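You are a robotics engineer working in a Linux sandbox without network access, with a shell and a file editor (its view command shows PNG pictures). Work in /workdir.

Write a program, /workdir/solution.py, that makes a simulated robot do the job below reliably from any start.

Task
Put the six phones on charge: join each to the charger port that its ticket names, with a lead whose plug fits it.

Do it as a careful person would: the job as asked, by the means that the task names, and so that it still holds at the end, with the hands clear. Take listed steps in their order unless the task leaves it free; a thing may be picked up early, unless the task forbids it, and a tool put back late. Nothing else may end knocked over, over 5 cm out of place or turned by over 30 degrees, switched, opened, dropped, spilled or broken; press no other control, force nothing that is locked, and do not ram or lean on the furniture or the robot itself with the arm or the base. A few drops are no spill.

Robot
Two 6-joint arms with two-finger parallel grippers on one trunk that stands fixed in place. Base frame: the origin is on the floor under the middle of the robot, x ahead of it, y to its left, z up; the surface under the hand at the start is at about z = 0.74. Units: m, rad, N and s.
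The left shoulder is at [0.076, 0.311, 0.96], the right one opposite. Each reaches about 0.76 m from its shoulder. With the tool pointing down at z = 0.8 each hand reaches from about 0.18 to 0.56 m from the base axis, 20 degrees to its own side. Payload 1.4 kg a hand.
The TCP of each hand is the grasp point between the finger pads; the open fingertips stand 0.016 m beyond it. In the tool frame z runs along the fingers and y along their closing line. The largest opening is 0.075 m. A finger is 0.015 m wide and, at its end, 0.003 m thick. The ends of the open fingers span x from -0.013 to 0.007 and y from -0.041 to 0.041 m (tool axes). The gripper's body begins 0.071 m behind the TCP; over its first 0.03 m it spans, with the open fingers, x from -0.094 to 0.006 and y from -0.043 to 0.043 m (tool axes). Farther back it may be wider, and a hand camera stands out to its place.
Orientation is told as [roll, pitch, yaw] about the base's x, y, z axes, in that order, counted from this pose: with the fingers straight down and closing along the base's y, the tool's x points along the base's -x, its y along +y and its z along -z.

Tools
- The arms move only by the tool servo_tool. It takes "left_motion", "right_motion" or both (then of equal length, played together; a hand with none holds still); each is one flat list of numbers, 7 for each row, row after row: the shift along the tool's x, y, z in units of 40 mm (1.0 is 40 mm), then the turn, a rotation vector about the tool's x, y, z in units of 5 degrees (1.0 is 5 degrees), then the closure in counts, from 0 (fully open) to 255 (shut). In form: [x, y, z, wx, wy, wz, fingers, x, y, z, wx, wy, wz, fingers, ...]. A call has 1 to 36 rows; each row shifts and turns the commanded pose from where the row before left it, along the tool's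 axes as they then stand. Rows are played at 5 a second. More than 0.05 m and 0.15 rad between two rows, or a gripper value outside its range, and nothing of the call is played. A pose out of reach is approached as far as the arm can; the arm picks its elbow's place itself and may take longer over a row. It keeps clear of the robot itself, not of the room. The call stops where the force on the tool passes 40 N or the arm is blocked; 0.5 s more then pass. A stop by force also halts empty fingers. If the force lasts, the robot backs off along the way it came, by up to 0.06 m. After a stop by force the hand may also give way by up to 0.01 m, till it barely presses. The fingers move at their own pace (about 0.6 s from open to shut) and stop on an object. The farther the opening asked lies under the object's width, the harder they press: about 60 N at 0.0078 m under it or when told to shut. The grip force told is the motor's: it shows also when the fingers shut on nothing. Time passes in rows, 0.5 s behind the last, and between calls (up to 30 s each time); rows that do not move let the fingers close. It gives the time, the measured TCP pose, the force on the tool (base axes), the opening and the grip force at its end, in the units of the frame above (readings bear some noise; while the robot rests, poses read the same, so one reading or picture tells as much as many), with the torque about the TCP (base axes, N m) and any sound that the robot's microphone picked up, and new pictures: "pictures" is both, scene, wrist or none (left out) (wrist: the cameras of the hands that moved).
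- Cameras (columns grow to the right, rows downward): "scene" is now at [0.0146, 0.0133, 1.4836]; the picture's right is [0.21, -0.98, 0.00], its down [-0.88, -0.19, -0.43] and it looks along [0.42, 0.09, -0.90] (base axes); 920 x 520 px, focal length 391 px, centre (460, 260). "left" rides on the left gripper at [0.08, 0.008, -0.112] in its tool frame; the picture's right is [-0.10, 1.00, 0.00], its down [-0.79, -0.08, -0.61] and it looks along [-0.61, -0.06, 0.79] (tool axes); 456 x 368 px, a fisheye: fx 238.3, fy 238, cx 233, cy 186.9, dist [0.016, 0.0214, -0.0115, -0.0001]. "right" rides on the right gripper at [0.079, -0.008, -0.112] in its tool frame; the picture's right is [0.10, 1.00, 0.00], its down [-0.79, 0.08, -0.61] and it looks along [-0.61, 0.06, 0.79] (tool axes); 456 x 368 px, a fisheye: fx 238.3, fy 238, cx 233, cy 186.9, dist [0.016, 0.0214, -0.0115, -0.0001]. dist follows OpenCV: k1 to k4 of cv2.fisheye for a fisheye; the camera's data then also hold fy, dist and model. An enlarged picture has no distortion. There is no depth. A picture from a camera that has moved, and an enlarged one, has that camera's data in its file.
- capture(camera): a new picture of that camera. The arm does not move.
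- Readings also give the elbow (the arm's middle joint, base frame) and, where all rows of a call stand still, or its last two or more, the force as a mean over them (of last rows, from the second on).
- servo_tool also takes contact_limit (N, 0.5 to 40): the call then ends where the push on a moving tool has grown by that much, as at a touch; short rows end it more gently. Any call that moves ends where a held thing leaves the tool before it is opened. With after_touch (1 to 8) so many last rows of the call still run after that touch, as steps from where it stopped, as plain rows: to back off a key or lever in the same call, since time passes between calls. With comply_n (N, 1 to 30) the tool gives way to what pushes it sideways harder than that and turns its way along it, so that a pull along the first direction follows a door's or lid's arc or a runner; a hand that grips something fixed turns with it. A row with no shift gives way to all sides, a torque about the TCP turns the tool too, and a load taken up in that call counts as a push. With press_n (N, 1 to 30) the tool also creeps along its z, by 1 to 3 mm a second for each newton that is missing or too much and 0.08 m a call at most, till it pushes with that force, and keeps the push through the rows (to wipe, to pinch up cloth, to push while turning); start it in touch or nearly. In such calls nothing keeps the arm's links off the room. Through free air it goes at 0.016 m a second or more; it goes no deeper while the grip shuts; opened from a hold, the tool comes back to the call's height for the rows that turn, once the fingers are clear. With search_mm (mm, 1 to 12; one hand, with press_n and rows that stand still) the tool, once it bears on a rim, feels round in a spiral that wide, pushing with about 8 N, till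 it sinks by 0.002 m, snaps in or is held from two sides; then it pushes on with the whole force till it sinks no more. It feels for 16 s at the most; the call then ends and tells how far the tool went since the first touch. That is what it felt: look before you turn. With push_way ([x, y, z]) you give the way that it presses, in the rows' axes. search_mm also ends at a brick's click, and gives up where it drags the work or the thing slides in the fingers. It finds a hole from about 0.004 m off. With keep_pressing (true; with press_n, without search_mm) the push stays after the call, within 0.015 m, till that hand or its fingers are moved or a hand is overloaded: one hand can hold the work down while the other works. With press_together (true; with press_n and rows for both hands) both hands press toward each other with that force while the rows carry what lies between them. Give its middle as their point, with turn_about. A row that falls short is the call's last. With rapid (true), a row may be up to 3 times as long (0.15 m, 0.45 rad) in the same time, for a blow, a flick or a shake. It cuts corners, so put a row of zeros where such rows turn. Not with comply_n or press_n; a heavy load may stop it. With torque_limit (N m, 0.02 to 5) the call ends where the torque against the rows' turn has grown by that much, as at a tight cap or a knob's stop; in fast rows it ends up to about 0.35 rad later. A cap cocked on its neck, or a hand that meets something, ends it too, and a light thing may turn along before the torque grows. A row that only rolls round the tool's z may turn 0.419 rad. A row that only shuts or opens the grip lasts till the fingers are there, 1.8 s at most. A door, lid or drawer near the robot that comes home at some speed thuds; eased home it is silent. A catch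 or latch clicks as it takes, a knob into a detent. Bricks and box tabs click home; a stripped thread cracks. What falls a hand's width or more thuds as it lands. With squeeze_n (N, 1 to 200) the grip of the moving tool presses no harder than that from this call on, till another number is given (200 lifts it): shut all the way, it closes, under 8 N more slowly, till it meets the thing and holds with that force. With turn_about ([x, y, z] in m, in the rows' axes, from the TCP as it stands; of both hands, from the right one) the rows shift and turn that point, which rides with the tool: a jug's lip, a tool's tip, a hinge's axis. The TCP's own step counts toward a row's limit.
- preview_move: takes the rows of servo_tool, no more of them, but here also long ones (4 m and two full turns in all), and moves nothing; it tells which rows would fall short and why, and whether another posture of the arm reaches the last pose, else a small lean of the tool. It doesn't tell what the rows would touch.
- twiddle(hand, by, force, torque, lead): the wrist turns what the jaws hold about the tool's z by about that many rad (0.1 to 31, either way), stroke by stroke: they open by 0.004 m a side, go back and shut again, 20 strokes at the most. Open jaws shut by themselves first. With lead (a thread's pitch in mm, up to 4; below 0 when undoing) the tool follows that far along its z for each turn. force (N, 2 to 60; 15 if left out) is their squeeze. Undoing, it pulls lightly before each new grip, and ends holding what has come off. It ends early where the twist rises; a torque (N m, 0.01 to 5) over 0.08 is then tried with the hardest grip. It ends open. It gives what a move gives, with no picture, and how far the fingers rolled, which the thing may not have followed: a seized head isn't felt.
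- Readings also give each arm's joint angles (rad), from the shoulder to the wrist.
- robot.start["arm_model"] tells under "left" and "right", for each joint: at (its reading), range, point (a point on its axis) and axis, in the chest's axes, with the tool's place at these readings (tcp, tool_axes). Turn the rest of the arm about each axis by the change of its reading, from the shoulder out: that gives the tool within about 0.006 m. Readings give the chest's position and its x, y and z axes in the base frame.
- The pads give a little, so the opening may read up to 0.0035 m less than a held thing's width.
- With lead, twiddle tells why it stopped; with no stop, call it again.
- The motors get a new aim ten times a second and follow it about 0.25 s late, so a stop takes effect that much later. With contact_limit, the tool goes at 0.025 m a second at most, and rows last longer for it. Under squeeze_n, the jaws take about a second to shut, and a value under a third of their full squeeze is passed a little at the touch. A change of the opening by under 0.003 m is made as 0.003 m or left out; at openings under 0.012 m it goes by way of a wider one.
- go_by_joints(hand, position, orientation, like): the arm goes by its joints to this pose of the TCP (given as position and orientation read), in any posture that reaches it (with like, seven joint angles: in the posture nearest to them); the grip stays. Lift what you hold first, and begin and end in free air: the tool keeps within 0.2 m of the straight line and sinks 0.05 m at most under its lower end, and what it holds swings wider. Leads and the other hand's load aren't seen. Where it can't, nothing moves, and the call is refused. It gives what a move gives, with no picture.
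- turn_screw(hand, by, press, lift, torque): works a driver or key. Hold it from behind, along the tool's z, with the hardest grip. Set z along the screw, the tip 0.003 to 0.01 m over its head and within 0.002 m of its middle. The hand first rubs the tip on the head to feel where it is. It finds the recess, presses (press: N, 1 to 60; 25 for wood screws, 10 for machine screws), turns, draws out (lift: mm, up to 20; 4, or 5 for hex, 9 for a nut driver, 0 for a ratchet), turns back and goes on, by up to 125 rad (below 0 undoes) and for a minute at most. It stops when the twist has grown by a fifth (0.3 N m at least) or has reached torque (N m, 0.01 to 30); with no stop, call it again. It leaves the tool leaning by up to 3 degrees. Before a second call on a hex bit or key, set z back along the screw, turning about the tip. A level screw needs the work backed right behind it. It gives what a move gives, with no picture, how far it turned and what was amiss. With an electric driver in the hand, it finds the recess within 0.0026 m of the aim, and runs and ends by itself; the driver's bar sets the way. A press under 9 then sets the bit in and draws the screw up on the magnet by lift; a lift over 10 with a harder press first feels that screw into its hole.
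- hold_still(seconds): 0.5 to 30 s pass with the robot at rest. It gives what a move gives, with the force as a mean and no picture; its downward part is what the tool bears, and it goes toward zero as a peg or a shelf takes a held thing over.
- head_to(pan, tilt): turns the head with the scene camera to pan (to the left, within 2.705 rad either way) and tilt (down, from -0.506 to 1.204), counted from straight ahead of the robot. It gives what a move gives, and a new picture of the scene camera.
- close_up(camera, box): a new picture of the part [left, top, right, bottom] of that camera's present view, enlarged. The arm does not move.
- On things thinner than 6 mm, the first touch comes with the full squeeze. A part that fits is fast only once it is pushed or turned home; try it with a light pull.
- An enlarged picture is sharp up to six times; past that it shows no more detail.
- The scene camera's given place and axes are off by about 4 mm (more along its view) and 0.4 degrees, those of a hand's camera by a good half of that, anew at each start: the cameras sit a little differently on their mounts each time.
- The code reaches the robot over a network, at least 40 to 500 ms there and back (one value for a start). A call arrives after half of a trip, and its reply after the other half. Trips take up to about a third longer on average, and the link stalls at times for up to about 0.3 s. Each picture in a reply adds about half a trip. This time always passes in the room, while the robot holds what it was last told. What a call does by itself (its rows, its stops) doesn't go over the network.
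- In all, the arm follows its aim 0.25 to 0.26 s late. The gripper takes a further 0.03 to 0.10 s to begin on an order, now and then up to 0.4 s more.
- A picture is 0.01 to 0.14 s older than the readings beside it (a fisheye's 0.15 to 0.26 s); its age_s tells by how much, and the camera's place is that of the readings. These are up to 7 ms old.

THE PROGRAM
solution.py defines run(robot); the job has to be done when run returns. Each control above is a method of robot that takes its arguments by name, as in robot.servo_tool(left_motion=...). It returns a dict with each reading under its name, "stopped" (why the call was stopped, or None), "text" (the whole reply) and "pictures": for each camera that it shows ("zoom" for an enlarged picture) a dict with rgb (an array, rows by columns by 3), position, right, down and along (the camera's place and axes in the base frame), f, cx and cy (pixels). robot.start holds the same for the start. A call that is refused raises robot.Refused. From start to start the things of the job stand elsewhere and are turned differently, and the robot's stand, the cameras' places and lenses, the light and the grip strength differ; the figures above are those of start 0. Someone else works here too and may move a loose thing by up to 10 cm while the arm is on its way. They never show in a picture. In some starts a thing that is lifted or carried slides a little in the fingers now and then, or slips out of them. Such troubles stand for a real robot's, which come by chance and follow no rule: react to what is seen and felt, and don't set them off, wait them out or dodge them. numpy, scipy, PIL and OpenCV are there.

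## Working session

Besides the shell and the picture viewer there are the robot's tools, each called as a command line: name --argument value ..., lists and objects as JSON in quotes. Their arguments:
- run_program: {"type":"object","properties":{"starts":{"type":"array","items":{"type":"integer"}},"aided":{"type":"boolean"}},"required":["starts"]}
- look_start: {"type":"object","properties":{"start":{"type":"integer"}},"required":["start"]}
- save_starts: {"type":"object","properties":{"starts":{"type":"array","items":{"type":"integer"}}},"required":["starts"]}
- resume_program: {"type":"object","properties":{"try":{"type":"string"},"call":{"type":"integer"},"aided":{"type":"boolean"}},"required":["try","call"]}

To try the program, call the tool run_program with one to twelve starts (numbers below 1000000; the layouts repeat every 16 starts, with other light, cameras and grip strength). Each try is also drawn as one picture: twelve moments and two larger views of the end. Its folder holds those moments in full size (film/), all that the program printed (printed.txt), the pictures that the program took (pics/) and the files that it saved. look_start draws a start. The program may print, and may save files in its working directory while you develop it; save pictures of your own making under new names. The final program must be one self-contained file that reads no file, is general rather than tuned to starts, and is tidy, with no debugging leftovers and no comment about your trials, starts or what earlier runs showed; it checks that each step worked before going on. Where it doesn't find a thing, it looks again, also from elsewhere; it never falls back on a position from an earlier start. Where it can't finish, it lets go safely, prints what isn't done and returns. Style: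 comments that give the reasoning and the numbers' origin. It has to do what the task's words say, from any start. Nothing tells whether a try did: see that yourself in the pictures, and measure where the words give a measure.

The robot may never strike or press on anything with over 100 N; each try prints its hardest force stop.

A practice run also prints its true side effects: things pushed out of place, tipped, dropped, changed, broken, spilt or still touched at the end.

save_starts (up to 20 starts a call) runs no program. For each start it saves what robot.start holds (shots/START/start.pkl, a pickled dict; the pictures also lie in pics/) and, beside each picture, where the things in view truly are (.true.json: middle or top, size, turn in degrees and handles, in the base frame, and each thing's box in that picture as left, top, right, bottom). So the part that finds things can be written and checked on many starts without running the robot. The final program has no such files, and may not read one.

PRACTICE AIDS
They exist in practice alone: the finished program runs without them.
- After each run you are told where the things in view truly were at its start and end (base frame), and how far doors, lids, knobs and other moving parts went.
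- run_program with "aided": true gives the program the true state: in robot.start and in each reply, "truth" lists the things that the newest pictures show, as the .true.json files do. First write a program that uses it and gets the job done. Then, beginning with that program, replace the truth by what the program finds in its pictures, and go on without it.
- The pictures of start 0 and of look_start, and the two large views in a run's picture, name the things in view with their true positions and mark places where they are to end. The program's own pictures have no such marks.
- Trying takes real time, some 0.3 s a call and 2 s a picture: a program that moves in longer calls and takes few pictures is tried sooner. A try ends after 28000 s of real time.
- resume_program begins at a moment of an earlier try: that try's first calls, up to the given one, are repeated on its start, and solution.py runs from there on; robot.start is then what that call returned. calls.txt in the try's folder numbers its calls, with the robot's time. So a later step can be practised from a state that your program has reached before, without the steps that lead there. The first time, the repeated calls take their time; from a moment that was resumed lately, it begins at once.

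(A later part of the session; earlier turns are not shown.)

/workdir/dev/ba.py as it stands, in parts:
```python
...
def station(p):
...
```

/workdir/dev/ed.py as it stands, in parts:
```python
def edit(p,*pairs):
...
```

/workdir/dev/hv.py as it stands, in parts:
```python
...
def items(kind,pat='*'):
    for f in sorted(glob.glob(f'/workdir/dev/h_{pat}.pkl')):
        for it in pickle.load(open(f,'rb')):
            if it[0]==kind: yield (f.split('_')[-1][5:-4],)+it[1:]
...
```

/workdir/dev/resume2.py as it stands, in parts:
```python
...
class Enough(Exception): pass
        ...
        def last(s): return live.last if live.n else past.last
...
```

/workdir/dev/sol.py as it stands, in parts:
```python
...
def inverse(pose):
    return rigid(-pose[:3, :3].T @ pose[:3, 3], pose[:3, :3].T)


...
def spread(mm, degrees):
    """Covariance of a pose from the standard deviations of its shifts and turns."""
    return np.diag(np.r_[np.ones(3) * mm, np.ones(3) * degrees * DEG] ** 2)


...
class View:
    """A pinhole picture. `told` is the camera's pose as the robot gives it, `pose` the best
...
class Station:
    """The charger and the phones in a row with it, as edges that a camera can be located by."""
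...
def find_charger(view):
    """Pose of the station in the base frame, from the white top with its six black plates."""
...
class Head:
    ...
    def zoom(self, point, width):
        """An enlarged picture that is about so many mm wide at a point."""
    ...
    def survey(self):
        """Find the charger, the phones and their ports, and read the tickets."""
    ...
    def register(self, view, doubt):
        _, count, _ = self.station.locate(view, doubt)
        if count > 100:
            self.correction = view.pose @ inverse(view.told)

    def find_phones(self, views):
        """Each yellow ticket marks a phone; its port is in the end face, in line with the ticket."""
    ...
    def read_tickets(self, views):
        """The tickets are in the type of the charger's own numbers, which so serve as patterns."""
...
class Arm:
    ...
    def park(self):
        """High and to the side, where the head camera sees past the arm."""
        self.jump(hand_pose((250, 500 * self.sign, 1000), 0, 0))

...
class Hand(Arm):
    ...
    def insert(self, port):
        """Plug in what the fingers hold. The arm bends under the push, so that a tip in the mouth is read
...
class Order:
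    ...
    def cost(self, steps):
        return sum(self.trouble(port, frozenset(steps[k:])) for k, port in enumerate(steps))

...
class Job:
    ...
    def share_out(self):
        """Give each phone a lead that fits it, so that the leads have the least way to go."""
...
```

```bash
cd /workdir && sed -n 1401,1720p solution.py
```

```text
    def holding_at(self, pose):
        """The tool pose that puts the held plug at a pose."""
        return pose @ inverse(self.held()) @ self.pose

    def measure(self, doubt):
        """Find how the plug sits in the fingers, and return the picture. A knock may have tipped it or the cord's
        twist rolled it. A pin plug is round to the touch and may sit at any roll, which doesn't matter."""
        plug, shape = self.plug, self.plug.shape
        view = self.look(carry(self.held(), shape.middle), 45)
        guess = view.pose @ self.grasped

        def fit(roll, pitch):
            start = guess @ swung(turned(X, roll * DEG), -GRIP_AT * shape.length * X, turned(Y, pitch * DEG))
            wider = doubt + spread(0, (8 * bool(roll), 0, 0))
            pose, _, share = fit_plug(view, self.mat, plug.colour, plug.kind, start, wider,
                                      (4, 2.5, 1.5, 0.8, 0.5, 0.5), self.fingers(0.1), shaded=True)
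            return share - 0.1 * bool(pitch or roll and plug.kind != "pin"), pose

        rolls = (0, -22, 22, 45) if plug.kind == "pin" else (0, -12, 12, -24, 24)
        fits = [fit(roll, 0) for roll in rolls[:4 if plug.kind == "pin" else 1]]
        if max(share for share, _ in fits) < 0.75:
            fits += [fit(roll, pitch) for roll, pitch in product(rolls, (0, -10, 10, 20))]
        plug.quality, pose = max(fits, key=lambda pair: pair[0])
        if plug.kind == "pin":
            pose = pose @ turned(X, -as_six(inverse(guess) @ pose)[3])
        plug.pose = inverse(view.pose) @ pose
        return view

    def tip(self, port):
        """Where the held plug's tip is, counted from a port's mouth."""
        return carry(self.held(), self.plug.shape.tip * X) - port.place

    def sight(self, port, width):
        """Take the bearings at a port, from what shows past the held plug. Returns whether the station is in place."""
        shape = self.plug.shape
        view = self.look(port.place if width > 100 else carry(self.held(), (-5, 0, 3)), width)
        both = np.array([-1, 1])
        body = corners((-shape.length - 15, 1), both * (shape.width / 2 + 1), both * (shape.height / 2 + 0.3))
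        return self.locate(view, self.station, [carry(self.held(), solid) for solid in (body, shape.metal)], least=7)

    def at_port(self, port, x, y=0.0, z=0.0):
        """The tool pose that holds the plug straight with its tip so far from a port's mouth."""
        return self.holding_at(rigid(port.place + (x - self.plug.shape.tip, y, z)))

    def lean(self, goal, forces, towards=None):
        """Press with the held plug's tip."""
        point = carry(inverse(self.pose) @ self.held(), self.plug.shape.tip * X)
        return self.press(goal, point, forces, towards)

    def scrub(self, port, half_width, top):
        """Rub the tip up the face in a zigzag under a light push, till it is read at a height. It is
        tapered, so that it drops into the mouth where it passes within a millimetre, and then stays there."""
        forward, sideways, upwards, high = RUB, {1: 0.8, -1: -0.8}, 0.0, 0
        for count, z in enumerate(np.arange(-2.6, top + 3, 0.6)):
            side = (-1) ** count
            y, force = side * half_width, np.array([forward, sideways[side], upwards])
            forces = force + np.outer((0, 0, 0.5, 1, 1, 0.5, 0), JAB * X)
            if not self.lean(self.at_port(port, 0.5, y, z), forces, self.at_port(port, 0.5, y, z + 1.5)):
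                return
            tip = self.tip(port)
            # The forces make up for the tip's friction and for what the joints' lag is off by.
            sideways[side] = np.clip(sideways[side] + 0.15 * (y - tip[1]), -2.5, 2.5)
            upwards = np.clip(upwards + 0.15 * (z - tip[2]), -2.5, 2.5)
            forward = min(forward + 0.8 * (tip[0] < -1), 2 * RUB)
            high += tip[2] > top and z > top - 1
            if tip[0] > 4.5 or high == 2:
                return

    def push(self, port, depth, force, rock=0):
        """Push along a port, or pull, and ease off again, all in one call: a pause under load counts as blocked.
        Meanwhile the plug may be rocked about the mouth by some degrees, which frees a tip that is wedged."""
        phases = np.pad(np.arange(16 if rock else 1) * np.pi / 4, (7, 3))
        shares = np.r_[np.linspace(1 / 6, 1, 7), np.ones(len(phases) - 10), 0.7, 0.35, 0.05]
        turns = rock * DEG * (np.outer(-np.sin(phases), Y) + np.outer(np.sin(phases / 2) / 2, Z))
        goals = [swung(self.at_port(port, depth), port.place, motion(np.r_[0, 0, 0, turn])) for turn in turns]
        self.lean(goals, np.outer(force * shares, X))

    def drive_home(self, port, rocks):
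        """Push till the port's catch snaps, which is the proof that the plug is fast, or till it
        shows that the tip is not in the mouth. Returns whether it snapped."""
        self.heard["snap"] = 0
        for count, rock in enumerate(rocks):
            if np.abs(self.tip(port)[1:]).max() > 8:  # it has slid off; a tip in the mouth is read within 6.5 mm
                break
            self.push(port, self.plug.shape.tip - 2, HOME + count, rock)
            if self.heard["snap"] or self.tip(port)[0] < 3.5:
                break
        return bool(self.heard["snap"])

    def drive_pin(self, port):
        """A long pin wedges 2 to 8 mm short of home if its plug is pitched in the fingers. Pulled
        out, it would drag the phone along; let go, it falls into line with the port and is taken anew."""
        for rocks in ((0, 3), (0, -3), (0, 5, -7)):
            if self.drive_home(port, rocks):
                return True
            if self.tip(port)[0] < 6:  # it is not in far enough to stay by itself
                break
            plug, self.plug = Plug(self.plug.colour, port.kind, rigid(port.place - 5 * X)), None
            self.press(self.pose, FINGERTIP, [0 * X])
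            self.grip(plug.shape.width + 9)
            self.take_in_port(plug)
        return False

    def back_out(self, port):
        """Draw the tip straight out: rising with it still in would lift a phone out of its cradle."""
        for pull in (3, 6, 10, 15):
            if self.tip(port)[0] > 3.5:
                self.push(port, -2, -pull, 3)
        self.move(self.at_port(port, -15, 0, -1), speed=8)

    def present(self, port):
        """Hold the plug up short of its port, and check that it sits so that the hand can take it home."""
        shape = self.plug.shape
        y = self.sign * max(self.sign * port.place[1], -30)  # the far ports are at the end of the arm's reach
        self.move(hand_pose((-105, y, CARRY), 0, 15 * DEG))
        self.jump(self.command)
        if self.on_its_side():
            raise Setback(f"the {self.plug} is on its side or has slipped")
        self.measure(AFTER_CARRYING)
        home = self.at_port(port, shape.tip)
        top = CHARGER_TOP if port in self.station.charger else PHONE_TOP
        face = lattice(0, np.arange(-40, 41) + port.place[1], top)
        face = np.vstack([face] + [self.station.plug_in(other) for other in self.station.filled()])
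        # Tilted or rolled by more than this, the hand has its camera or its body down among the cords.
        tilt, roll = np.arcsin([home[0, 2], home[2, 1]]) / DEG
        if not (self.plug.quality > 0.3 and 15 < tilt < 48 and abs(roll) < 58
                and self.reaches(home, 0.3) and clearance(home, self.opening, face) > 0):
            raise Setback(f"the {self.plug} sits badly in the fingers")

    def insert(self, port):
        """Plug in what the fingers hold. The arm bends under the push, so that a tip in the mouth is read
        a little above it; each further attempt rubs a wider band, and up to another height."""
        usual = {"wide": 0.5, "small": 0.7, "pin": 1.5}[port.kind]
        for attempt, top in enumerate(usual + np.array([0, 1.3, -0.5])):
            self.present(port)
            self.move(self.at_port(port, -35, 0, 15), self.at_port(port, -12, 0, 0))
            self.sight(port, 230)
            self.move(self.at_port(port, -4, 1.5 * self.sign, -2.5), speed=6)
            seen = self.sight(port, 70)
            self.move(self.at_port(port, -1, 0, -3), hold=0)
            self.scrub(port, 2.5 + 0.4 * attempt, top)
            if self.drive_pin(port) if port.kind == "pin" else self.drive_home(port, (0, 3, 5, 7)):
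                port.colour = self.plug.colour
                height = self.tip(port)[2]
                if height > 5:  # the rocking has levered the phone up, where it would stay on its cradle's posts
                    self.lean(rigid(-height * Z) @ self.pose, np.outer((5, 5, 5, 5, 2, 0), X))
                self.let_go()
                return
            self.back_out(port)
            if not seen and port in self.station.phones:  # a phone that rides on its cradle's posts is shoved back in
                self.move(self.at_port(port, -20, 8, 7), speed=8)
                self.lean(self.at_port(port, 0, 8, 7), np.outer((1, 2, 3, 4, 5, 5, 3, 0), X))
                self.move(self.at_port(port, -20, 8, 7), speed=8)
        raise Setback(f"the {self.plug} does not go into {port.name}")

    def put_down(self, places, turns=(0, -30, 30), run_up=0):
        """Lay the held plug on the mat, at the first place and with the first turn that are within reach.
        A run-up along its heading makes its cord trail straight, so that it doesn't swing the plug round again.
        A plug that is on its side is leant over till it falls flat, to the left and the right by turns."""
        self.leaning *= -1
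        lean = self.on_its_side() * self.leaning
        back = rigid(-25 * X * (self.held()[0, 3] > -25)) @ self.pose  # it may stick in a port
        way = [back, raised(back, 18)] * bool(self.held()[2, 3] > 12)
        for place, angle in product(places, turns) if way else ():
            footing = place @ rigid((2 + 3 * abs(lean)) * Z) @ turned(Z, angle * DEG)
            goal = grasp_pose(footing @ turned(X, 30 * DEG * lean))
            behind = rigid(-run_up * footing[:3, 0]) @ goal
            if self.can_grasp(goal) and self.can_grasp(behind):
                way = [back, raised(back, CARRY), raised(behind, CARRY), raised(behind, 35), raised(goal, 35), goal]
                break
        try:
            if way:
                self.move(*way, speed=20)
        except Setback:  # the lead is snagged and doesn't reach that far
            self.move(raised(self.pose, 18), hold=0)
        self.let_go()

    def let_go(self):
        """Open no wider than needed, as the cradles' posts stand close by, and rise along the pads."""
        self.plug = None
        self.press(self.pose, FINGERTIP, [0 * X])
        self.grip(self.opening + 6)
        up = np.cross(np.cross(self.pose[:3, 1], Z), self.pose[:3, 1])
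        self.move(rigid(30 * up / np.linalg.norm(up) - 5 * X) @ self.pose, speed=10, hold=0)

    def withdraw(self):
        """Get clear with empty fingers, from wherever the hand is."""
        self.plug = None
        if self.squeeze > 1:
            self.grip(self.opening + 6)
        self.play([rigid(Z * max(0, CLEAR - self.pose[2, 3]) - 10 * X) @ self.command], hold=0)
        self.grip(40)  # wide enough to drop a cord that clings
        self.park()


# ---------------------------------------------------------------- the order of the steps

LEG = 235.0  # a lead between two ports forms a V with legs of this length, from 40 mm before each port
LOOP = 60.0  # and they are shorter by this much where its ends have changed sides, which throws a loop


def leg(port, bend_y, length):
    """Points about 1 mm apart along a cord that hangs from a port and runs to a bend on the mat."""
    out, aside = port.place - 40 * X, bend_y - port.place[1]
    bend = out + (-np.sqrt(max(length ** 2 - aside ** 2, 0)), aside, 0)
    return np.vstack([np.linspace(port.place, out, 40), np.linspace(out, bend, int(length))])


def cover(points, plug):
    """How much cords, given by a point for each mm, are in the way at a plug: 1 for one that
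    lies across it, and more for one that lies along it, as the fingers cannot get past that."""
    x, y, _ = (carry(inverse(plug.footing()), points)).T
    return np.exp(-((x - 4) / 40) ** 2 - (y / 25) ** 2).sum() / 44


def crept(plug, mate, port):
    """A plug as it will lie once its lead's other plug is in a port. Carried across their cord, that one
    throws a loop, which pushes the plug forward by up to 30 mm and turns it by up to 65 degrees."""
    (_, side, _), (ahead, across, _) = carry(inverse(plug.footing()), [mate.middle, port.place])
    share = ramp(ahead, 20, 125) * (side * across < 0)
    pose = swung(plug.pose, plug.middle, turned(Z, np.sign(side) * share * 65 * DEG))
    return Plug(plug.colour, plug.kind, rigid(30 * share * plug.pose[:3, 0]) @ pose)


def nearness(plug):
    """From 0 to 1, how little room the station leaves at a plug."""
    return ramp(plug.middle[0], -100, -30)


class Order:
    """Weighs all orders of the steps that are left. The ports make the leads cross, so that each
    is laid over others; what counts is that no plug gets buried and the cords don't get plaited.
    The weights are rough counts of the extra steps that each kind of trouble takes to clear."""

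    def __init__(self, table, leads, looped, plugs):
        self.table, self.leads, self.looped, self.plugs = table, leads, looped, plugs
        solids = {port: table.station.plug_in(port) for port in plugs}
        self.above = {port: {other for other in plugs if other is not port
                             and clearance(plug.grasp(), plug.shape.width + SPARE, solids[other]) < 3}
                      for port, plug in plugs.items()}
        self.mates = {port: mate for port, mate in permutations(plugs, 2) if plugs[port].colour == plugs[mate].colour}
        self.crept = {port: crept(plugs[port], plugs[mate], mate) for port, mate in self.mates.items()}
        self.sweeps = {port: table.sweep(plug, port.place) for port, plug in plugs.items()}
        self.effect, self.least = cache(self.effect), cache(self.least)

    def course(self, colour, loose):
        """Where a lead will lie when all but its loose ends are in. With one end in, the cord
        runs straight back from the port, as far as the other plug lets its bend come along."""
        ends = self.leads[colour]
        if all((port in loose) == (port in self.plugs) for port in ends):
            return self.table.cords[colour]
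        if loose:
            (free,), (fast,) = loose, set(ends) - loose
            y = self.plugs[free].middle[1]
            return leg(fast, y + np.clip(fast.place[1] - y, -150, 150), LEG)
        middle = np.mean([port.place[1] for port in ends])
        return np.vstack([leg(port, middle, LEG - LOOP * self.looped[colour]) for port in ends])

    def drag(self, colour, loose, line, swept):
        """How much a lead's loose plugs are dragged where it lies on a cord that is swept along. 60 mm count 1."""
        carried = swept / 60 * self.table.shows(colour, line) / 2.5  # a cord is 2.5 points wide
        return sum(min(carried @ ramp(np.linalg.norm(line - self.plugs[end].middle, axis=1), 280, 60), 2.5)
                   for end in loose)

    def effect(self, colour, loose, port, plug):
        """How much a lead with these ends loose covers a port's plug, and what else speaks against taking that."""
        points, (line, swept) = self.course(colour, loose), self.sweeps[port]
        if colour == plug.colour:  # the loop of its own cord is shed least easily
            laid_anew = points is not self.table.cords[colour]
            return 0, laid_anew * (12 * cover(points, plug) + 1.4 * nearness(plug))
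        harm = self.drag(colour, loose, line, swept)
        if plug is self.plugs[port] and port in self.mates:  # on a long way it takes the lead's other leg along
            way = abs(plug.middle[1] - port.place[1])
            harm += 0.7 * self.drag(colour, loose, self.sweeps[self.mates[port]][0], 60 * ramp(way, 100, 250))
        # Swept against a lead that is fast, the cord hooks round it, and then drags it by its loose end.
        apart = cdist(line[:, :2], points[:, :2]).min(1, initial=np.inf)
        hooked = min(swept / 60 @ np.exp(-(apart / 12) ** 2) / 11, 2.5)
        return cover(points, plug), harm + (0.3 * hooked, 0.9 * hooked + 0.1, 0)[len(loose)]

    def trouble(self, port, todo):
        """Plugs near the station count most, as there is least room, and none at all under another plug."""
        plug = self.crept[port] if port in self.mates and self.mates[port] not in todo else self.plugs[port]
        effects = [self.effect(colour, todo & set(ends), port, plug) for colour, ends in self.leads.items()]
        covered, harm = np.sum(effects, 0)
        return covered * (1 + covered) / 2 * (1 + nearness(plug)) + harm + 10 * bool(self.above[port] - todo)

    def least(self, todo):
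        return min((self.trouble(port, todo) + self.least(todo - {port}) for port in todo), default=0)

    def cost(self, steps):
        return sum(self.trouble(port, frozenset(steps[k:])) for k, port in enumerate(steps))

    def best(self, beginnings):
        """The best order that begins with one of these ports. Of equal ones, that which puts its trouble off."""
        steps, todo = [], frozenset(self.plugs)
        while todo:
            steps.append(min(todo if steps else beginnings,
                             key=lambda port: 1.01 * self.trouble(port, todo) + self.least(todo - {port})))
            todo -= {steps[-1]}
        return steps


# ---------------------------------------------------------------- the job

MAT_SPOTS = [(-125, 215, 0), (-125, -215, 0), (-310, 200, 0), (-310, -200, 0)]  # four enlarged pictures show the mat
TRIES = 40  # for each port; a plug that is caught in another lead's loop may take a dozen tows


def trailed(chain, shifts):
    """Where a limp chain of points comes to lie when its first one is moved, for each of the shifts."""
    chains, lengths = np.tile(chain, (len(shifts), 1, 1)), np.linalg.norm(np.diff(chain, axis=0), axis=1)
    for _ in range(10):
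        chains[:, 0] += shifts / 10
        for k, length in enumerate(lengths):
            link = chains[:, k + 1] - chains[:, k]
            chains[:, k + 1] = chains[:, k] + link * length / (np.linalg.norm(link, axis=1, keepdims=True) + 1e-9)
    return chains
```

```bash
cd /workdir && sed -n 1721,2010p solution.py
```

```text
class Job:
    def __init__(self, robot):
        self.mishaps = Setback, robot.Refused, ValueError  # the last comes of a fit to a picture that shows nothing
        self.head = Head(robot)
        self.hands = [Hand(robot, side) for side in ("left", "right")]
        self.table = None
        self.leads = {}         # colour: the two ports that it is to join
        self.looped = {}        # colour: whether its ends have to change sides for that
        self.plan = []          # the ports in the order in which they are to be filled
        self.tries = Counter()  # by port
        self.reasons = {}       # port: what last went wrong with it
        self.letdowns = []      # places at which a plug or a cord could not be taken
        self.laid_out = set()   # ports whose plugs have been laid out for a better hold or for the other hand
        self.snapped = {}       # port: the colour of the plug that was heard to go home in it
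        self.suspects = []      # ports whose plugs may have come loose
        self.nudges = Counter()  # how often a port's plug was seen askew, before and after the last one went in
        self.busy = None        # the hand that is not parked

    def look(self):
        self.table = Table([self.head.zoom(spot, 460) for spot in MAT_SPOTS], self.head.station)

    def share_out(self):
        """Give each phone a lead that fits it, so that the leads have the least way to go."""
        self.look()
        cost, sides = np.zeros((2, len(COLOURS), len(self.head.jobs)))
        for i, colour in enumerate(COLOURS):
            found = {kind: self.table.sightings(colour, kind) for kind in SHAPES}
            for j, (phone, port) in enumerate(self.head.jobs):
                for wide, plug in product(found["wide"][:1], found[phone.kind]):
                    if np.linalg.norm(plug.middle - wide.middle) > 15:
                        way = (plug.middle[1] - phone.place[1]) ** 2 + (wide.middle[1] - port.place[1]) ** 2
                        if way / 3000 ** 2 - plug.quality < cost[i, j]:
                            cost[i, j] = way / 3000 ** 2 - plug.quality
                            sides[i, j] = (plug.middle - wide.middle)[1] * (phone.place - port.place)[1]
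        leads, jobs = linear_sum_assignment(cost)
        self.leads = {list(COLOURS)[i]: self.head.jobs[j] for i, j in zip(leads, jobs)}
        self.looped = {list(COLOURS)[i]: sides[i, j] < 0 for i, j in zip(leads, jobs)}
        return cost[leads, jobs].max() < -0.8

    def check_ports(self):
        """Note which plugs are still in their ports. A plug pops as its catch lets go, so that each
        pop which no empty port accounts for makes suspects of those that aren't seen to be straight and home."""
        pops = sum(hand.heard.pop("pop", 0) for hand in self.hands)
        doubts, finished = {}, all(port.colour for ports in self.leads.values() for port in ports)
        for port, colour in self.snapped.items():
            plug = self.table.at_port(port, colour)
            if self.table.gapes(port):
                port.colour, pops = None, pops - bool(port.colour)
            elif plug.quality > 0.6:
                port.colour = colour
                # A plug that is home is seen to within half a millimetre and 3 degrees, which is asked of all
                # in the end. One that a springy cord keeps askew is not pushed home over and over.
                doubts[port] = max(-plug.pose[0, 3], abs(heading(plug.pose)) / (7 * DEG))
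                limit = (0.55 if finished else 1) + 0.4 * self.nudges[port, finished]
                if doubts[port] > limit and port not in self.suspects:
                    self.nudges[port, finished] += 1
                    self.suspects.append(port)
            else:  # another cord may cover it, and a black plug hardly shows before a dark cradle
                doubts[port] = 0.6
        if pops > 0:
            self.suspects = sorted((port for port in doubts if doubts[port] > 0.5), key=doubts.get)
        self.suspects = [port for port in dict.fromkeys(self.suspects) if port.colour and self.tries[port] < TRIES]

    @contextmanager
    def noting(self, place):
        """Remember where the fingers got nothing, so that the next try is made in another way."""
        try:
            yield
        except Setback:
            self.letdowns.append(place)
            raise

    def letdowns_at(self, place):
        return sum(np.linalg.norm(place - other) < 12 for other in self.letdowns)

    def loose_plugs(self, table):
        """For each empty port the best sighting of its plug. A hand's camera takes a raised
        stretch of cord, or its shadow, for a plug; the head camera then shows bare mat in that place."""
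        plugs = {}
        for colour, ports in self.leads.items():
            taken = []
            for port in sorted(ports, key=lambda port: port.kind != "wide"):  # a wide plug passes for any other
                seen = [plug for plug in ([] if port.colour else table.sightings(colour, port.kind))
                        if all(np.linalg.norm(plug.middle - other.middle) > 15 for other in taken)]
                for plug in seen:
                    plug.quality -= 0.12 * self.letdowns_at(plug.middle) + 0.6 * self.table.bareness(plug)
                if seen:
                    plugs[port] = max(seen, key=lambda plug: plug.quality)
                    taken.append(plugs[port])
        return plugs

    def look_again(self, plug, port):
        """Look for a port's plug with the hands' cameras, which see past other cords and in another light."""
        seen = [plug] if plug else []
        for hand in sorted(self.hands, key=lambda hand: -hand.sign * port.place[1]):
            if all(plug.quality < 1 for plug in seen):
                self.busy = hand
                plugs = self.loose_plugs(Table(hand.overlook(), self.head.station))
                seen += [plugs[port]] if port in plugs else []
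        if not seen:
            self.tries[port] += 5  # looking changes nothing on the mat
            raise Setback("its plug was not found")
        return max(seen, key=lambda plug: plug.quality)

    def next_port(self, plugs):
        """Keep to the plan, unless the leads have come to lie so that another one is clearly better."""
        turn = min(self.tries[port] // 6 for port in plugs)  # after six tries the others go first
        due = [port for port in plugs if self.tries[port] // 6 == turn]
        order = Order(self.table, self.leads, self.looped, plugs)
        kept, best = [port for port in self.plan if port in plugs], order.best(due)
        if len(kept) < len(best) or kept[0] not in due or order.cost(kept) > order.cost(best) + 2:
            self.plan = kept = best
        return kept[0]

    def approach(self, plug, clutter, askew, leeway):
        """Where the fingers can land clear of everything, how far they then have to slide the plug back to shed
        the cords that lie across its nose, and the room that they have. A mm of room is worth `leeway` mm of way."""
        opening, solids = plug.shape.width + SPARE, self.head.station.obstacles()
        # Close to the station they take it farther back, at a flatter angle, and more squarely to the face.
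        for back, flatter, squarer in ((0, 0, 0), (2, 5, 0), (4, 10, 0), (5, 10, 12)):
            skew = np.clip(-heading(plug.pose) / DEG, -max(squarer, askew), max(squarer, askew))
            plug.hold = rigid(-back * X) @ turned(Z, skew * DEG) @ turned(Y, (askew / 3 - flatter) * DEG)
            if clearance(plug.grasp(), opening - 4, solids) > 1:
                break
        options = []
        for landing in range(-42, 22, 3):
            tool = plug.grasp(landing)
            firm = min(clearance(pose, opening - 4, solids) for pose in (tool, plug.grasp()))
            room = min(clearance(tool, opening, clutter), 7) if firm > 1 else firm - 10
            options.append((room - abs(landing) / leeway, landing, room))
        _, landing, room = max(options)
        nose = GRIP_AT * plug.shape.length + plug.shape.tip + 8
        x, y, _ = carry(inverse(plug.footing()), clutter).T
        across = x[(x > landing) & (x < nose) & (np.abs(y) < plug.shape.width / 2 + 3)]
        return landing, nose - across.min(initial=nose), room

    def tow(self, plug, cord, clutter, dangle):
        """Draw a plug that is hemmed in back by its cord, to where there is room for the fingers. They take
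        the nearest free stretch of the cord and go a way that stays clear of the others."""
        solids = self.head.station.obstacles()
        clutter = clutter[np.linalg.norm(clutter - plug.middle, axis=1) < 320]

        def room(place, opening):
            firm = clearance(grasp_pose(place), opening, solids)
            return min(clearance(grasp_pose(place), opening, clutter), 5) if firm > 2 else -np.inf

        def outcome(tail, front):
            """What the plug's new place is worth: the fingers should have room,
            and the plug should face the station and stay well ahead of the robot's body."""
            yaw = np.arctan2(*(front - tail)[1::-1])
            place = rigid(front + GRIP_AT * (tail - front)) @ turned(Z, yaw)
            free = np.mean([room(place @ rigid(aside * Y), plug.shape.width + SPARE) for aside in (-6, 0, 6)])
            return 1.5 * max(free, -8) - max(abs(yaw) / DEG - 45, 0) / 5 - max(-170 - place[0, 3], 0) / 3

        body, options = carry(plug.footing(), np.outer((GRIP_AT - 1, GRIP_AT), plug.shape.length * X)), []
        for count, facing in product(range(2, len(cord)), (0, np.pi)):
            start = cord[count] @ turned(Z, facing)
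            taking = room(start, CORD + SPARE) - 3 * self.letdowns_at(start[:3, 3])
            if taking < -1.5 or not any(hand.can_grasp(grasp_pose(start)) for hand in self.hands):
                continue
            # Next to the plug the cord is too stiff to be drawn sideways.
            pulls = [pull for pull in product(range(-125, 126, 25), (45, 80)) if abs(pull[0]) <= 10 + 10 * count]
            shifts = np.array([-length * (cord[count] @ turned(Z, angle * DEG))[:3, 0] for angle, length in pulls])
            chains = trailed(np.vstack([[place[:3, 3] for place in cord[count:1:-3]], body]), shifts)
            for (angle, length), shift, chain in zip(pulls, shifts, chains):
                way = [rigid(shift * part) @ start for part in (0, 0.3, 0.6, 1)]
                passing = np.mean([room(place, CORD + SPARE) for place in way[1:]])
                overruns = any(np.linalg.norm(place[:3, 3] - plug.middle) < 20 for place in way[1:])
                effort = count / 3 + abs(angle) / 25 + length / 30 + facing + 20 * overruns
                options.append((2 * taking + passing + outcome(*chain[-2:]) - effort, way, shift))
        for worth, way, shift in sorted(options, key=lambda option: -option[0])[:150]:
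            for hand in sorted(self.hands, key=lambda hand: -hand.sign * way[0][1, 3]):
                if worth > -np.inf and all(hand.can_grasp(grasp_pose(place)) for place in way):
                    self.busy = hand
                    with self.noting(way[0][:3, 3]):
                        hand.tow(way[0], shift, dangle)
                    return True
        return False

    def choose_grasp(self, plug, port, clutter):
        """A wrist cannot roll all the way round. So a plug that points away is taken askew, for the pads to turn it
        into line, or else from its nose. Returns the plug as it is to be taken, the approach and the hands that can."""
        # Ploughing up to a plug may push it away by its own cord, so some of the later tries come straight down on it.
        options, leeway = [], 1 if self.tries[port] > 3 and self.tries[port] % 2 == 0 else 15
        for cost, way, askew in ((0, plug, 0), (1, plug, 15), (2, plug, 28), (6, plug.about_face(), 0)):
            taken = copy(way)
            landing, slide, room = self.approach(taken, clutter, askew, leeway)
            hands = [hand for hand in self.hands
                     if all(hand.can_grasp(taken.grasp(ahead)) for ahead in (landing, 0, -slide))]
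            cost += 3 * (not any(hand.can_serve(port) for hand in hands)) + 10 * (not hands)
            options.append((cost, taken, (landing, slide, room), hands))
            if cost == 0:
                break
        return min(options, key=lambda option: option[0])[1:]

    def connect(self, plug, port):
        """Plug in a plug, or else bring it into a better place for the next try."""
        if not plug or plug.quality < 1 and port in self.reasons:
            plug = self.look_again(plug, port)
        cord = self.table.cord_behind(plug)
        clutter = self.table.clutter(plug, cord)
        taken, (landing, slide, room), hands = self.choose_grasp(plug, port, clutter)
        from_nose = taken.pose[:3, 0] @ plug.pose[:3, 0] < 0
        # A plug that is hemmed in is towed on two tries out of three, one that points away on one.
        barred, tries = not hands or room < -8, self.tries[port]
        hemmed_in = room < -0.5 or self.letdowns_at(plug.middle)
        averted = from_nose or abs(heading(plug.pose)) > 80 * DEG and not any(hand.can_serve(port) for hand in hands)
        stuck = tries > 6 and tries % 3 == 1  # whatever keeps going wrong, the lead is then laid anew
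        if barred or stuck or (tries % 3 if hemmed_in else averted and tries % 3 == 0):
            if self.tow(plug, cord, clutter, dangle=stuck):
                return
        with self.noting(plug.middle):
            if barred:
                raise Setback(f"neither the {plug} nor its cord can be reached")
            side = (plug.middle[1] + port.place[1]) * (-1) ** max(tries - 4, 0)  # later on the hands take turns
            self.busy = max(hands, key=lambda hand: (hand.can_serve(port), hand.sign * side))
            self.busy.pick(taken, landing, slide, wary=tries < 15)
        # A slim plug that is held by its tail or was taken askew tips under the push. Its cord may
        # swing it askew again, so that it is laid straight only once.
        askew = abs(heading(taken.hold)) > 10 * DEG and port not in self.laid_out
        ill_held = plug.kind == "pin" and (taken.hold[0, 3] < -3 or askew)
        if from_nose:
            turns = np.copysign(np.arange(140, 90, -10), heading(taken.pose))  # as far as the wrist goes
            self.busy.put_down(self.table.clear_places(plug.colour, plug.middle, plug.middle), turns, run_up=-60)
        elif ill_held or not self.busy.can_serve(port):
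            self.laid_out.add(port)
            self.busy.put_down(self.table.clear_places(plug.colour, plug.middle, port.place))
        else:
            self.busy.insert(port)
            self.snapped[port] = port.colour

    def reseat(self, plug, port):
        self.busy = max(self.hands, key=lambda hand: (hand.can_serve(port), hand.sign * port.place[1]))
        if self.busy.reseat(plug, port):
            self.suspects.clear()

    def attempt(self, step, plug, port):
        """Run one step, and leave the hand empty and parked whatever comes of it."""
        self.tries[port] += 1
        self.busy = None
        try:
            step(plug, port)
        except self.mishaps as setback:
            self.reasons[port] = setback
            if self.busy and self.busy.plug and not port.colour:
                with suppress(*self.mishaps):
                    self.busy.put_down(self.table.clear_places(self.busy.plug.colour, self.busy.origin, port.place))
        if self.busy:
            self.busy.withdraw()

    def prepare(self):
        for hand in self.hands:
            hand.park()
        if not any(self.head.survey() and self.share_out() for _ in range(3)):
            raise Setback("the charger, six phones and their leads were not all found")
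        for hand in self.hands:
            try:
                hand.calibrate(self.head)
            finally:
                hand.withdraw()

    def work(self):
        while True:
            self.look()
            self.check_ports()
            if self.suspects:
                port = self.suspects.pop()
                self.attempt(self.reseat, self.table.at_port(port, port.colour), port)
                continue
            empty = [port for ports in self.leads.values() for port in ports
                     if not port.colour and self.tries[port] < TRIES]
            if not empty:
                return
            plugs = {port: plug for port, plug in self.loose_plugs(self.table).items() if port in empty}
            port = self.next_port(plugs) if plugs else empty[0]
            self.attempt(self.connect, plugs.get(port), port)


def run(robot):
    job = Job(robot)
    try:
        job.prepare()
        job.work()
    except job.mishaps as setback:
        print("Not done:", setback)
    for phone, port in job.head.jobs:
        reasons = [str(job.reasons.get(end, "no plug went in")) for end in (phone, port) if not end.colour]
        if reasons:
            print(f"Not done: {phone.name} is not joined to {port.name} ({'; '.join(reasons)}).")
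```

```bash
cd /workdir && cat dev/orders.py | head -60; ls src; ls -d runs/08[01]_* | wc -l; grep -n "def survey" -A16 src/*.py | head -30
```

```text
import sys,glob,re
L=[int(a) for a in sys.argv[1].split(',')]; lo=int(sys.argv[2])
for d in sorted(glob.glob('runs/*_start*')):
    r,s=re.match(r'runs/(\d+)_start(\d+)',d).groups()
    if int(s)%16 not in L or int(r)<lo: continue
    try: t=open(d+'/log.txt').read()
    except: continue
    o=''
    for m in re.finditer(r'MOVE (\w+) (\w+) plug',t):
        c={'black':'k','brown':'b'}.get(m[1],m[1][0]); o+=c.upper() if m[2]=='wide' else c
    n=re.findall(r'^\[(\d+)\]',t,re.M)
    print(int(s)%16,r,s,o,n[-1] if n else '', re.findall(r'DONE \d+',t))
a_geom.py
b_station.py
c_scene.py
d_plugs.py
e_arm.py
f_table.py
g_hand.py
h_order.py
i_job.py
24
src/c_scene.py:78:    def survey(self):
src/c_scene.py-79-        """Find the charger, the phones and their ports, and read the tickets."""
src/c_scene.py-80-        for pan, tilt in ((0.0, 0.95), (0.0, 0.85), (0.25, 0.95), (-0.25, 0.95), (0.0, 1.1)):
src/c_scene.py-81-            self.overview = View(self.robot.head_to(pan=pan, tilt=tilt)["pictures"]["scene"])
src/c_scene.py-82-            pose = find_charger(self.overview)
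src/c_scene.py-83-            if pose is None:
src/c_scene.py-84-                continue
src/c_scene.py-85-            self.station, self.correction = Station(), inverse(pose)
src/c_scene.py-86-            self.register(self.zoom((20, 0, 40), 300), spread((6, 6, 6), (0.5, 0.5, 2)))
src/c_scene.py-87-            views = [self.zoom((40, y, 40), 360) for y in (270, 0, -270)]
src/c_scene.py-88-            self.find_phones(views)
src/c_scene.py-89-            if len(self.station.phones) == 6 and self.read_tickets(views):
src/c_scene.py-90-                return True
src/c_scene.py-91-        return False
src/c_scene.py-92-
src/c_scene.py-93-    def register(self, view, doubt):
src/c_scene.py-94-        _, count, _ = self.station.locate(view, doubt)
```

```bash
cd /workdir && ls dev; cat dev/wrapper.py | head -120; cat dev/plans.py | head -50
```

```text
__pycache__
again.py
att.py
ba.pkl
ba.py
ba0.py
ba2.py
ba3.pkl
ba3.py
bare.py
bare2.py
build.py
calls.py
cmd_left.pkl
cmd_left_a.pkl
cmd_left_b.pkl
cmd_right.pkl
cmd_right_a.pkl
cmd_right_b.pkl
creep.py
dbg.py
dump.py
ed.py
ends.py
ev.py
ev2.py
exp.py
expo.py
feat.py
final.py
final_034.py
final_053.py
final_059.py
final_066.py
final_073.py
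final_077.py
final_078.py
final_079.py
final_out.py
first.pkl
first.py
firsts.py
forced.py
foreign.py
gain.py
geo.py
h_025_start0.pkl
h_025_start1.pkl
h_025_start2.pkl
h_025_start3.pkl
half.py
held_035_start33.pkl
held_035_start35.pkl
held_035_start37.pkl
held_035_start39.pkl
held_035_start41.pkl
held_035_start42.pkl
held_035_start43.pkl
held_035_start44.pkl
held_035_start45.pkl
held_035_start46.pkl
held_035_start47.pkl
held_035_start56.pkl
helds.py
hv.py
hyb.py
irl.pkl
irl.py
irlfit.py
irlsearch.py
kfit.py
kfit2.py
known.py
lay.py
layouts.pkl
limit.txt
mont.py
o1.py
o2.py
o26.pkl
old.py
old077.py
old078.py
old081.py
old36.py
old42.py
old43.py
order.py
order2.py
order3.py
order4.py
orders.py
orders.txt
overl.pkl
overl.py
overl2.py
peek.py
pics.py
pinpush.py
pins.py
plans.py
plot.py
pops.py
pushes.py
rec.py
replay.py
resume.py
resume.txt
resume2.py
resume2.txt
seg.py
series.py
sheet.py
slant.py
sol.py
sol025.py
sol032.py
sol033b.py
sol061.py
src025
src032
st.py
states
steps.py
t1.py
t10.py
t11.py
t12.py
t13.py
t14.py
t15.py
t16.py
t17.py
t18.py
t19.py
t2.py
t20.py
t21.py
t22.py
t23.py
t24.py
t25.py
t26.py
t3.py
t4.py
t5.py
t6.py
t7.py
t8.py
t9.py
taken
tick.py
vee.py
weave.py
wrapper.py
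xs.pkl
import sys,time; sys.path.insert(0,'/workdir/dev')
import sol
from rec import Rec
import dbg
def run(robot):
    robot=Rec(robot); dbg.install(robot,log=open('log.txt','w')); t0=time.time()
    sol.run(robot)
    print('T %.0f'%(time.time()-t0))
import sys,glob,cv2,numpy as np
run=sys.argv[1].replace('s','_start'); a,b=int(sys.argv[2]),int(sys.argv[3]); x0,x1=(int(v) for v in sys.argv[4:6]) if len(sys.argv)>4 else (60,420)
ims=[]
for f in sorted(glob.glob(f'/workdir/runs/{run}/ov/*plan*')):
    n=int(f.split('/')[-1][:4])
    if a<=n<=b:
        im=cv2.imread(f)[70:330,x0:x1]; im=cv2.resize(im,None,fx=1.6,fy=1.6,interpolation=cv2.INTER_CUBIC); cv2.putText(im,str(n),(5,18),0,.6,(0,255,255),2); ims.append(im)
c=4; ims+=[ims[0]*0]*(-len(ims)%c)
cv2.imwrite('/workdir/v/a.png',np.vstack([np.hstack(ims[k:k+c]) for k in range(0,len(ims),c)]))
```

```bash
cd /workdir && python3 - <<'EOF'
import sys; sys.path.insert(0,'dev')
from ed import edit
edit('c_scene.py',
('''    def survey(self):
        """Find the charger, the phones and their ports, and read the tickets."""
        for pan, tilt in ((0.0, 0.95), (0.0, 0.85), (0.25, 0.95), (-0.25, 0.95), (0.0, 1.1)):
            self.overview = View(self.robot.head_to(pan=pan, tilt=tilt)["pictures"]["scene"])
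            pose = find_charger(self.overview)
            if pose is None:
                continue
            self.station, self.correction = Station(), inverse(pose)
            self.register(self.zoom((20, 0, 40), 300), spread((6, 6, 6), (0.5, 0.5, 2)))
            views = [self.zoom((40, y, 40), 360) for y in (270, 0, -270)]
            self.find_phones(views)
            if len(self.station.phones) == 6 and self.read_tickets(views):
                return True
        return False
''','''    def survey(self, pan, tilt):
        """Find the charger, the phones and their ports, and read the tickets. Returns whether all were found."""
        self.overview = View(self.robot.head_to(pan=pan, tilt=tilt)["pictures"]["scene"])
        pose = find_charger(self.overview)
        if pose is None:
            return False
        self.station, self.correction = Station(), inverse(pose)
        self.register(self.zoom((20, 0, 40), 300), spread((6, 6, 6), (0.5, 0.5, 2)))
        views = [self.zoom((40, y, 40), 360) for y in (270, 0, -270)]
        self.find_phones(views)
        return len(self.station.phones) == 6 and self.read_tickets(views)
'''))
edit('i_job.py',
('''        """Give each phone a lead that fits it, so that the leads have the least way to go."""
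''','''        """Give each phone a lead that fits it, so that the leads have the least way to go. Returns
        whether their plugs showed well enough; one lead may be hidden, as it gets the phone that is left."""
'''),
('return cost[leads, jobs].max() < -0.8','return np.sort(cost[leads, jobs])[-2] < -0.8'),
('if not any(self.head.survey() and self.share_out() for _ in range(3)):','if not any(self.head.survey(*aim) and self.share_out() for aim in 2 * HEAD_AIMS):'),
('MAT_SPOTS = [','HEAD_AIMS = [(0.0, 0.95), (0.0, 0.85), (0.25, 0.95), (-0.25, 0.95), (0.0, 1.1)]  # pan, tilt; each takes in the table\nMAT_SPOTS = ['))
EOF
grep -n survey dev/dbg.py; python3 dev/build.py && cat > solution.py <<'EOF'
import sys; sys.path.insert(0,'/workdir/dev')
import sol, numpy as np
def run(robot):
    job=sol.Job(robot)
    for h in job.hands: h.park()
    lsa=sol.linear_sum_assignment; last={}
    def spy(c):
        r=lsa(c); last['c']=c[r]; return r
    sol.linear_sum_assignment=spy
    for aim in sol.HEAD_AIMS:
        a=job.head.survey(*aim); t=np.round(-last['c'],2).min()
        b=a and job.share_out()
        print(aim,a,t,b,np.round(-last['c'],2),[(c[:2],p.name[6],p.kind[0],q.name[-1]) for c,(p,q) in job.leads.items()])
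EOF
```

```text
(no output)
```

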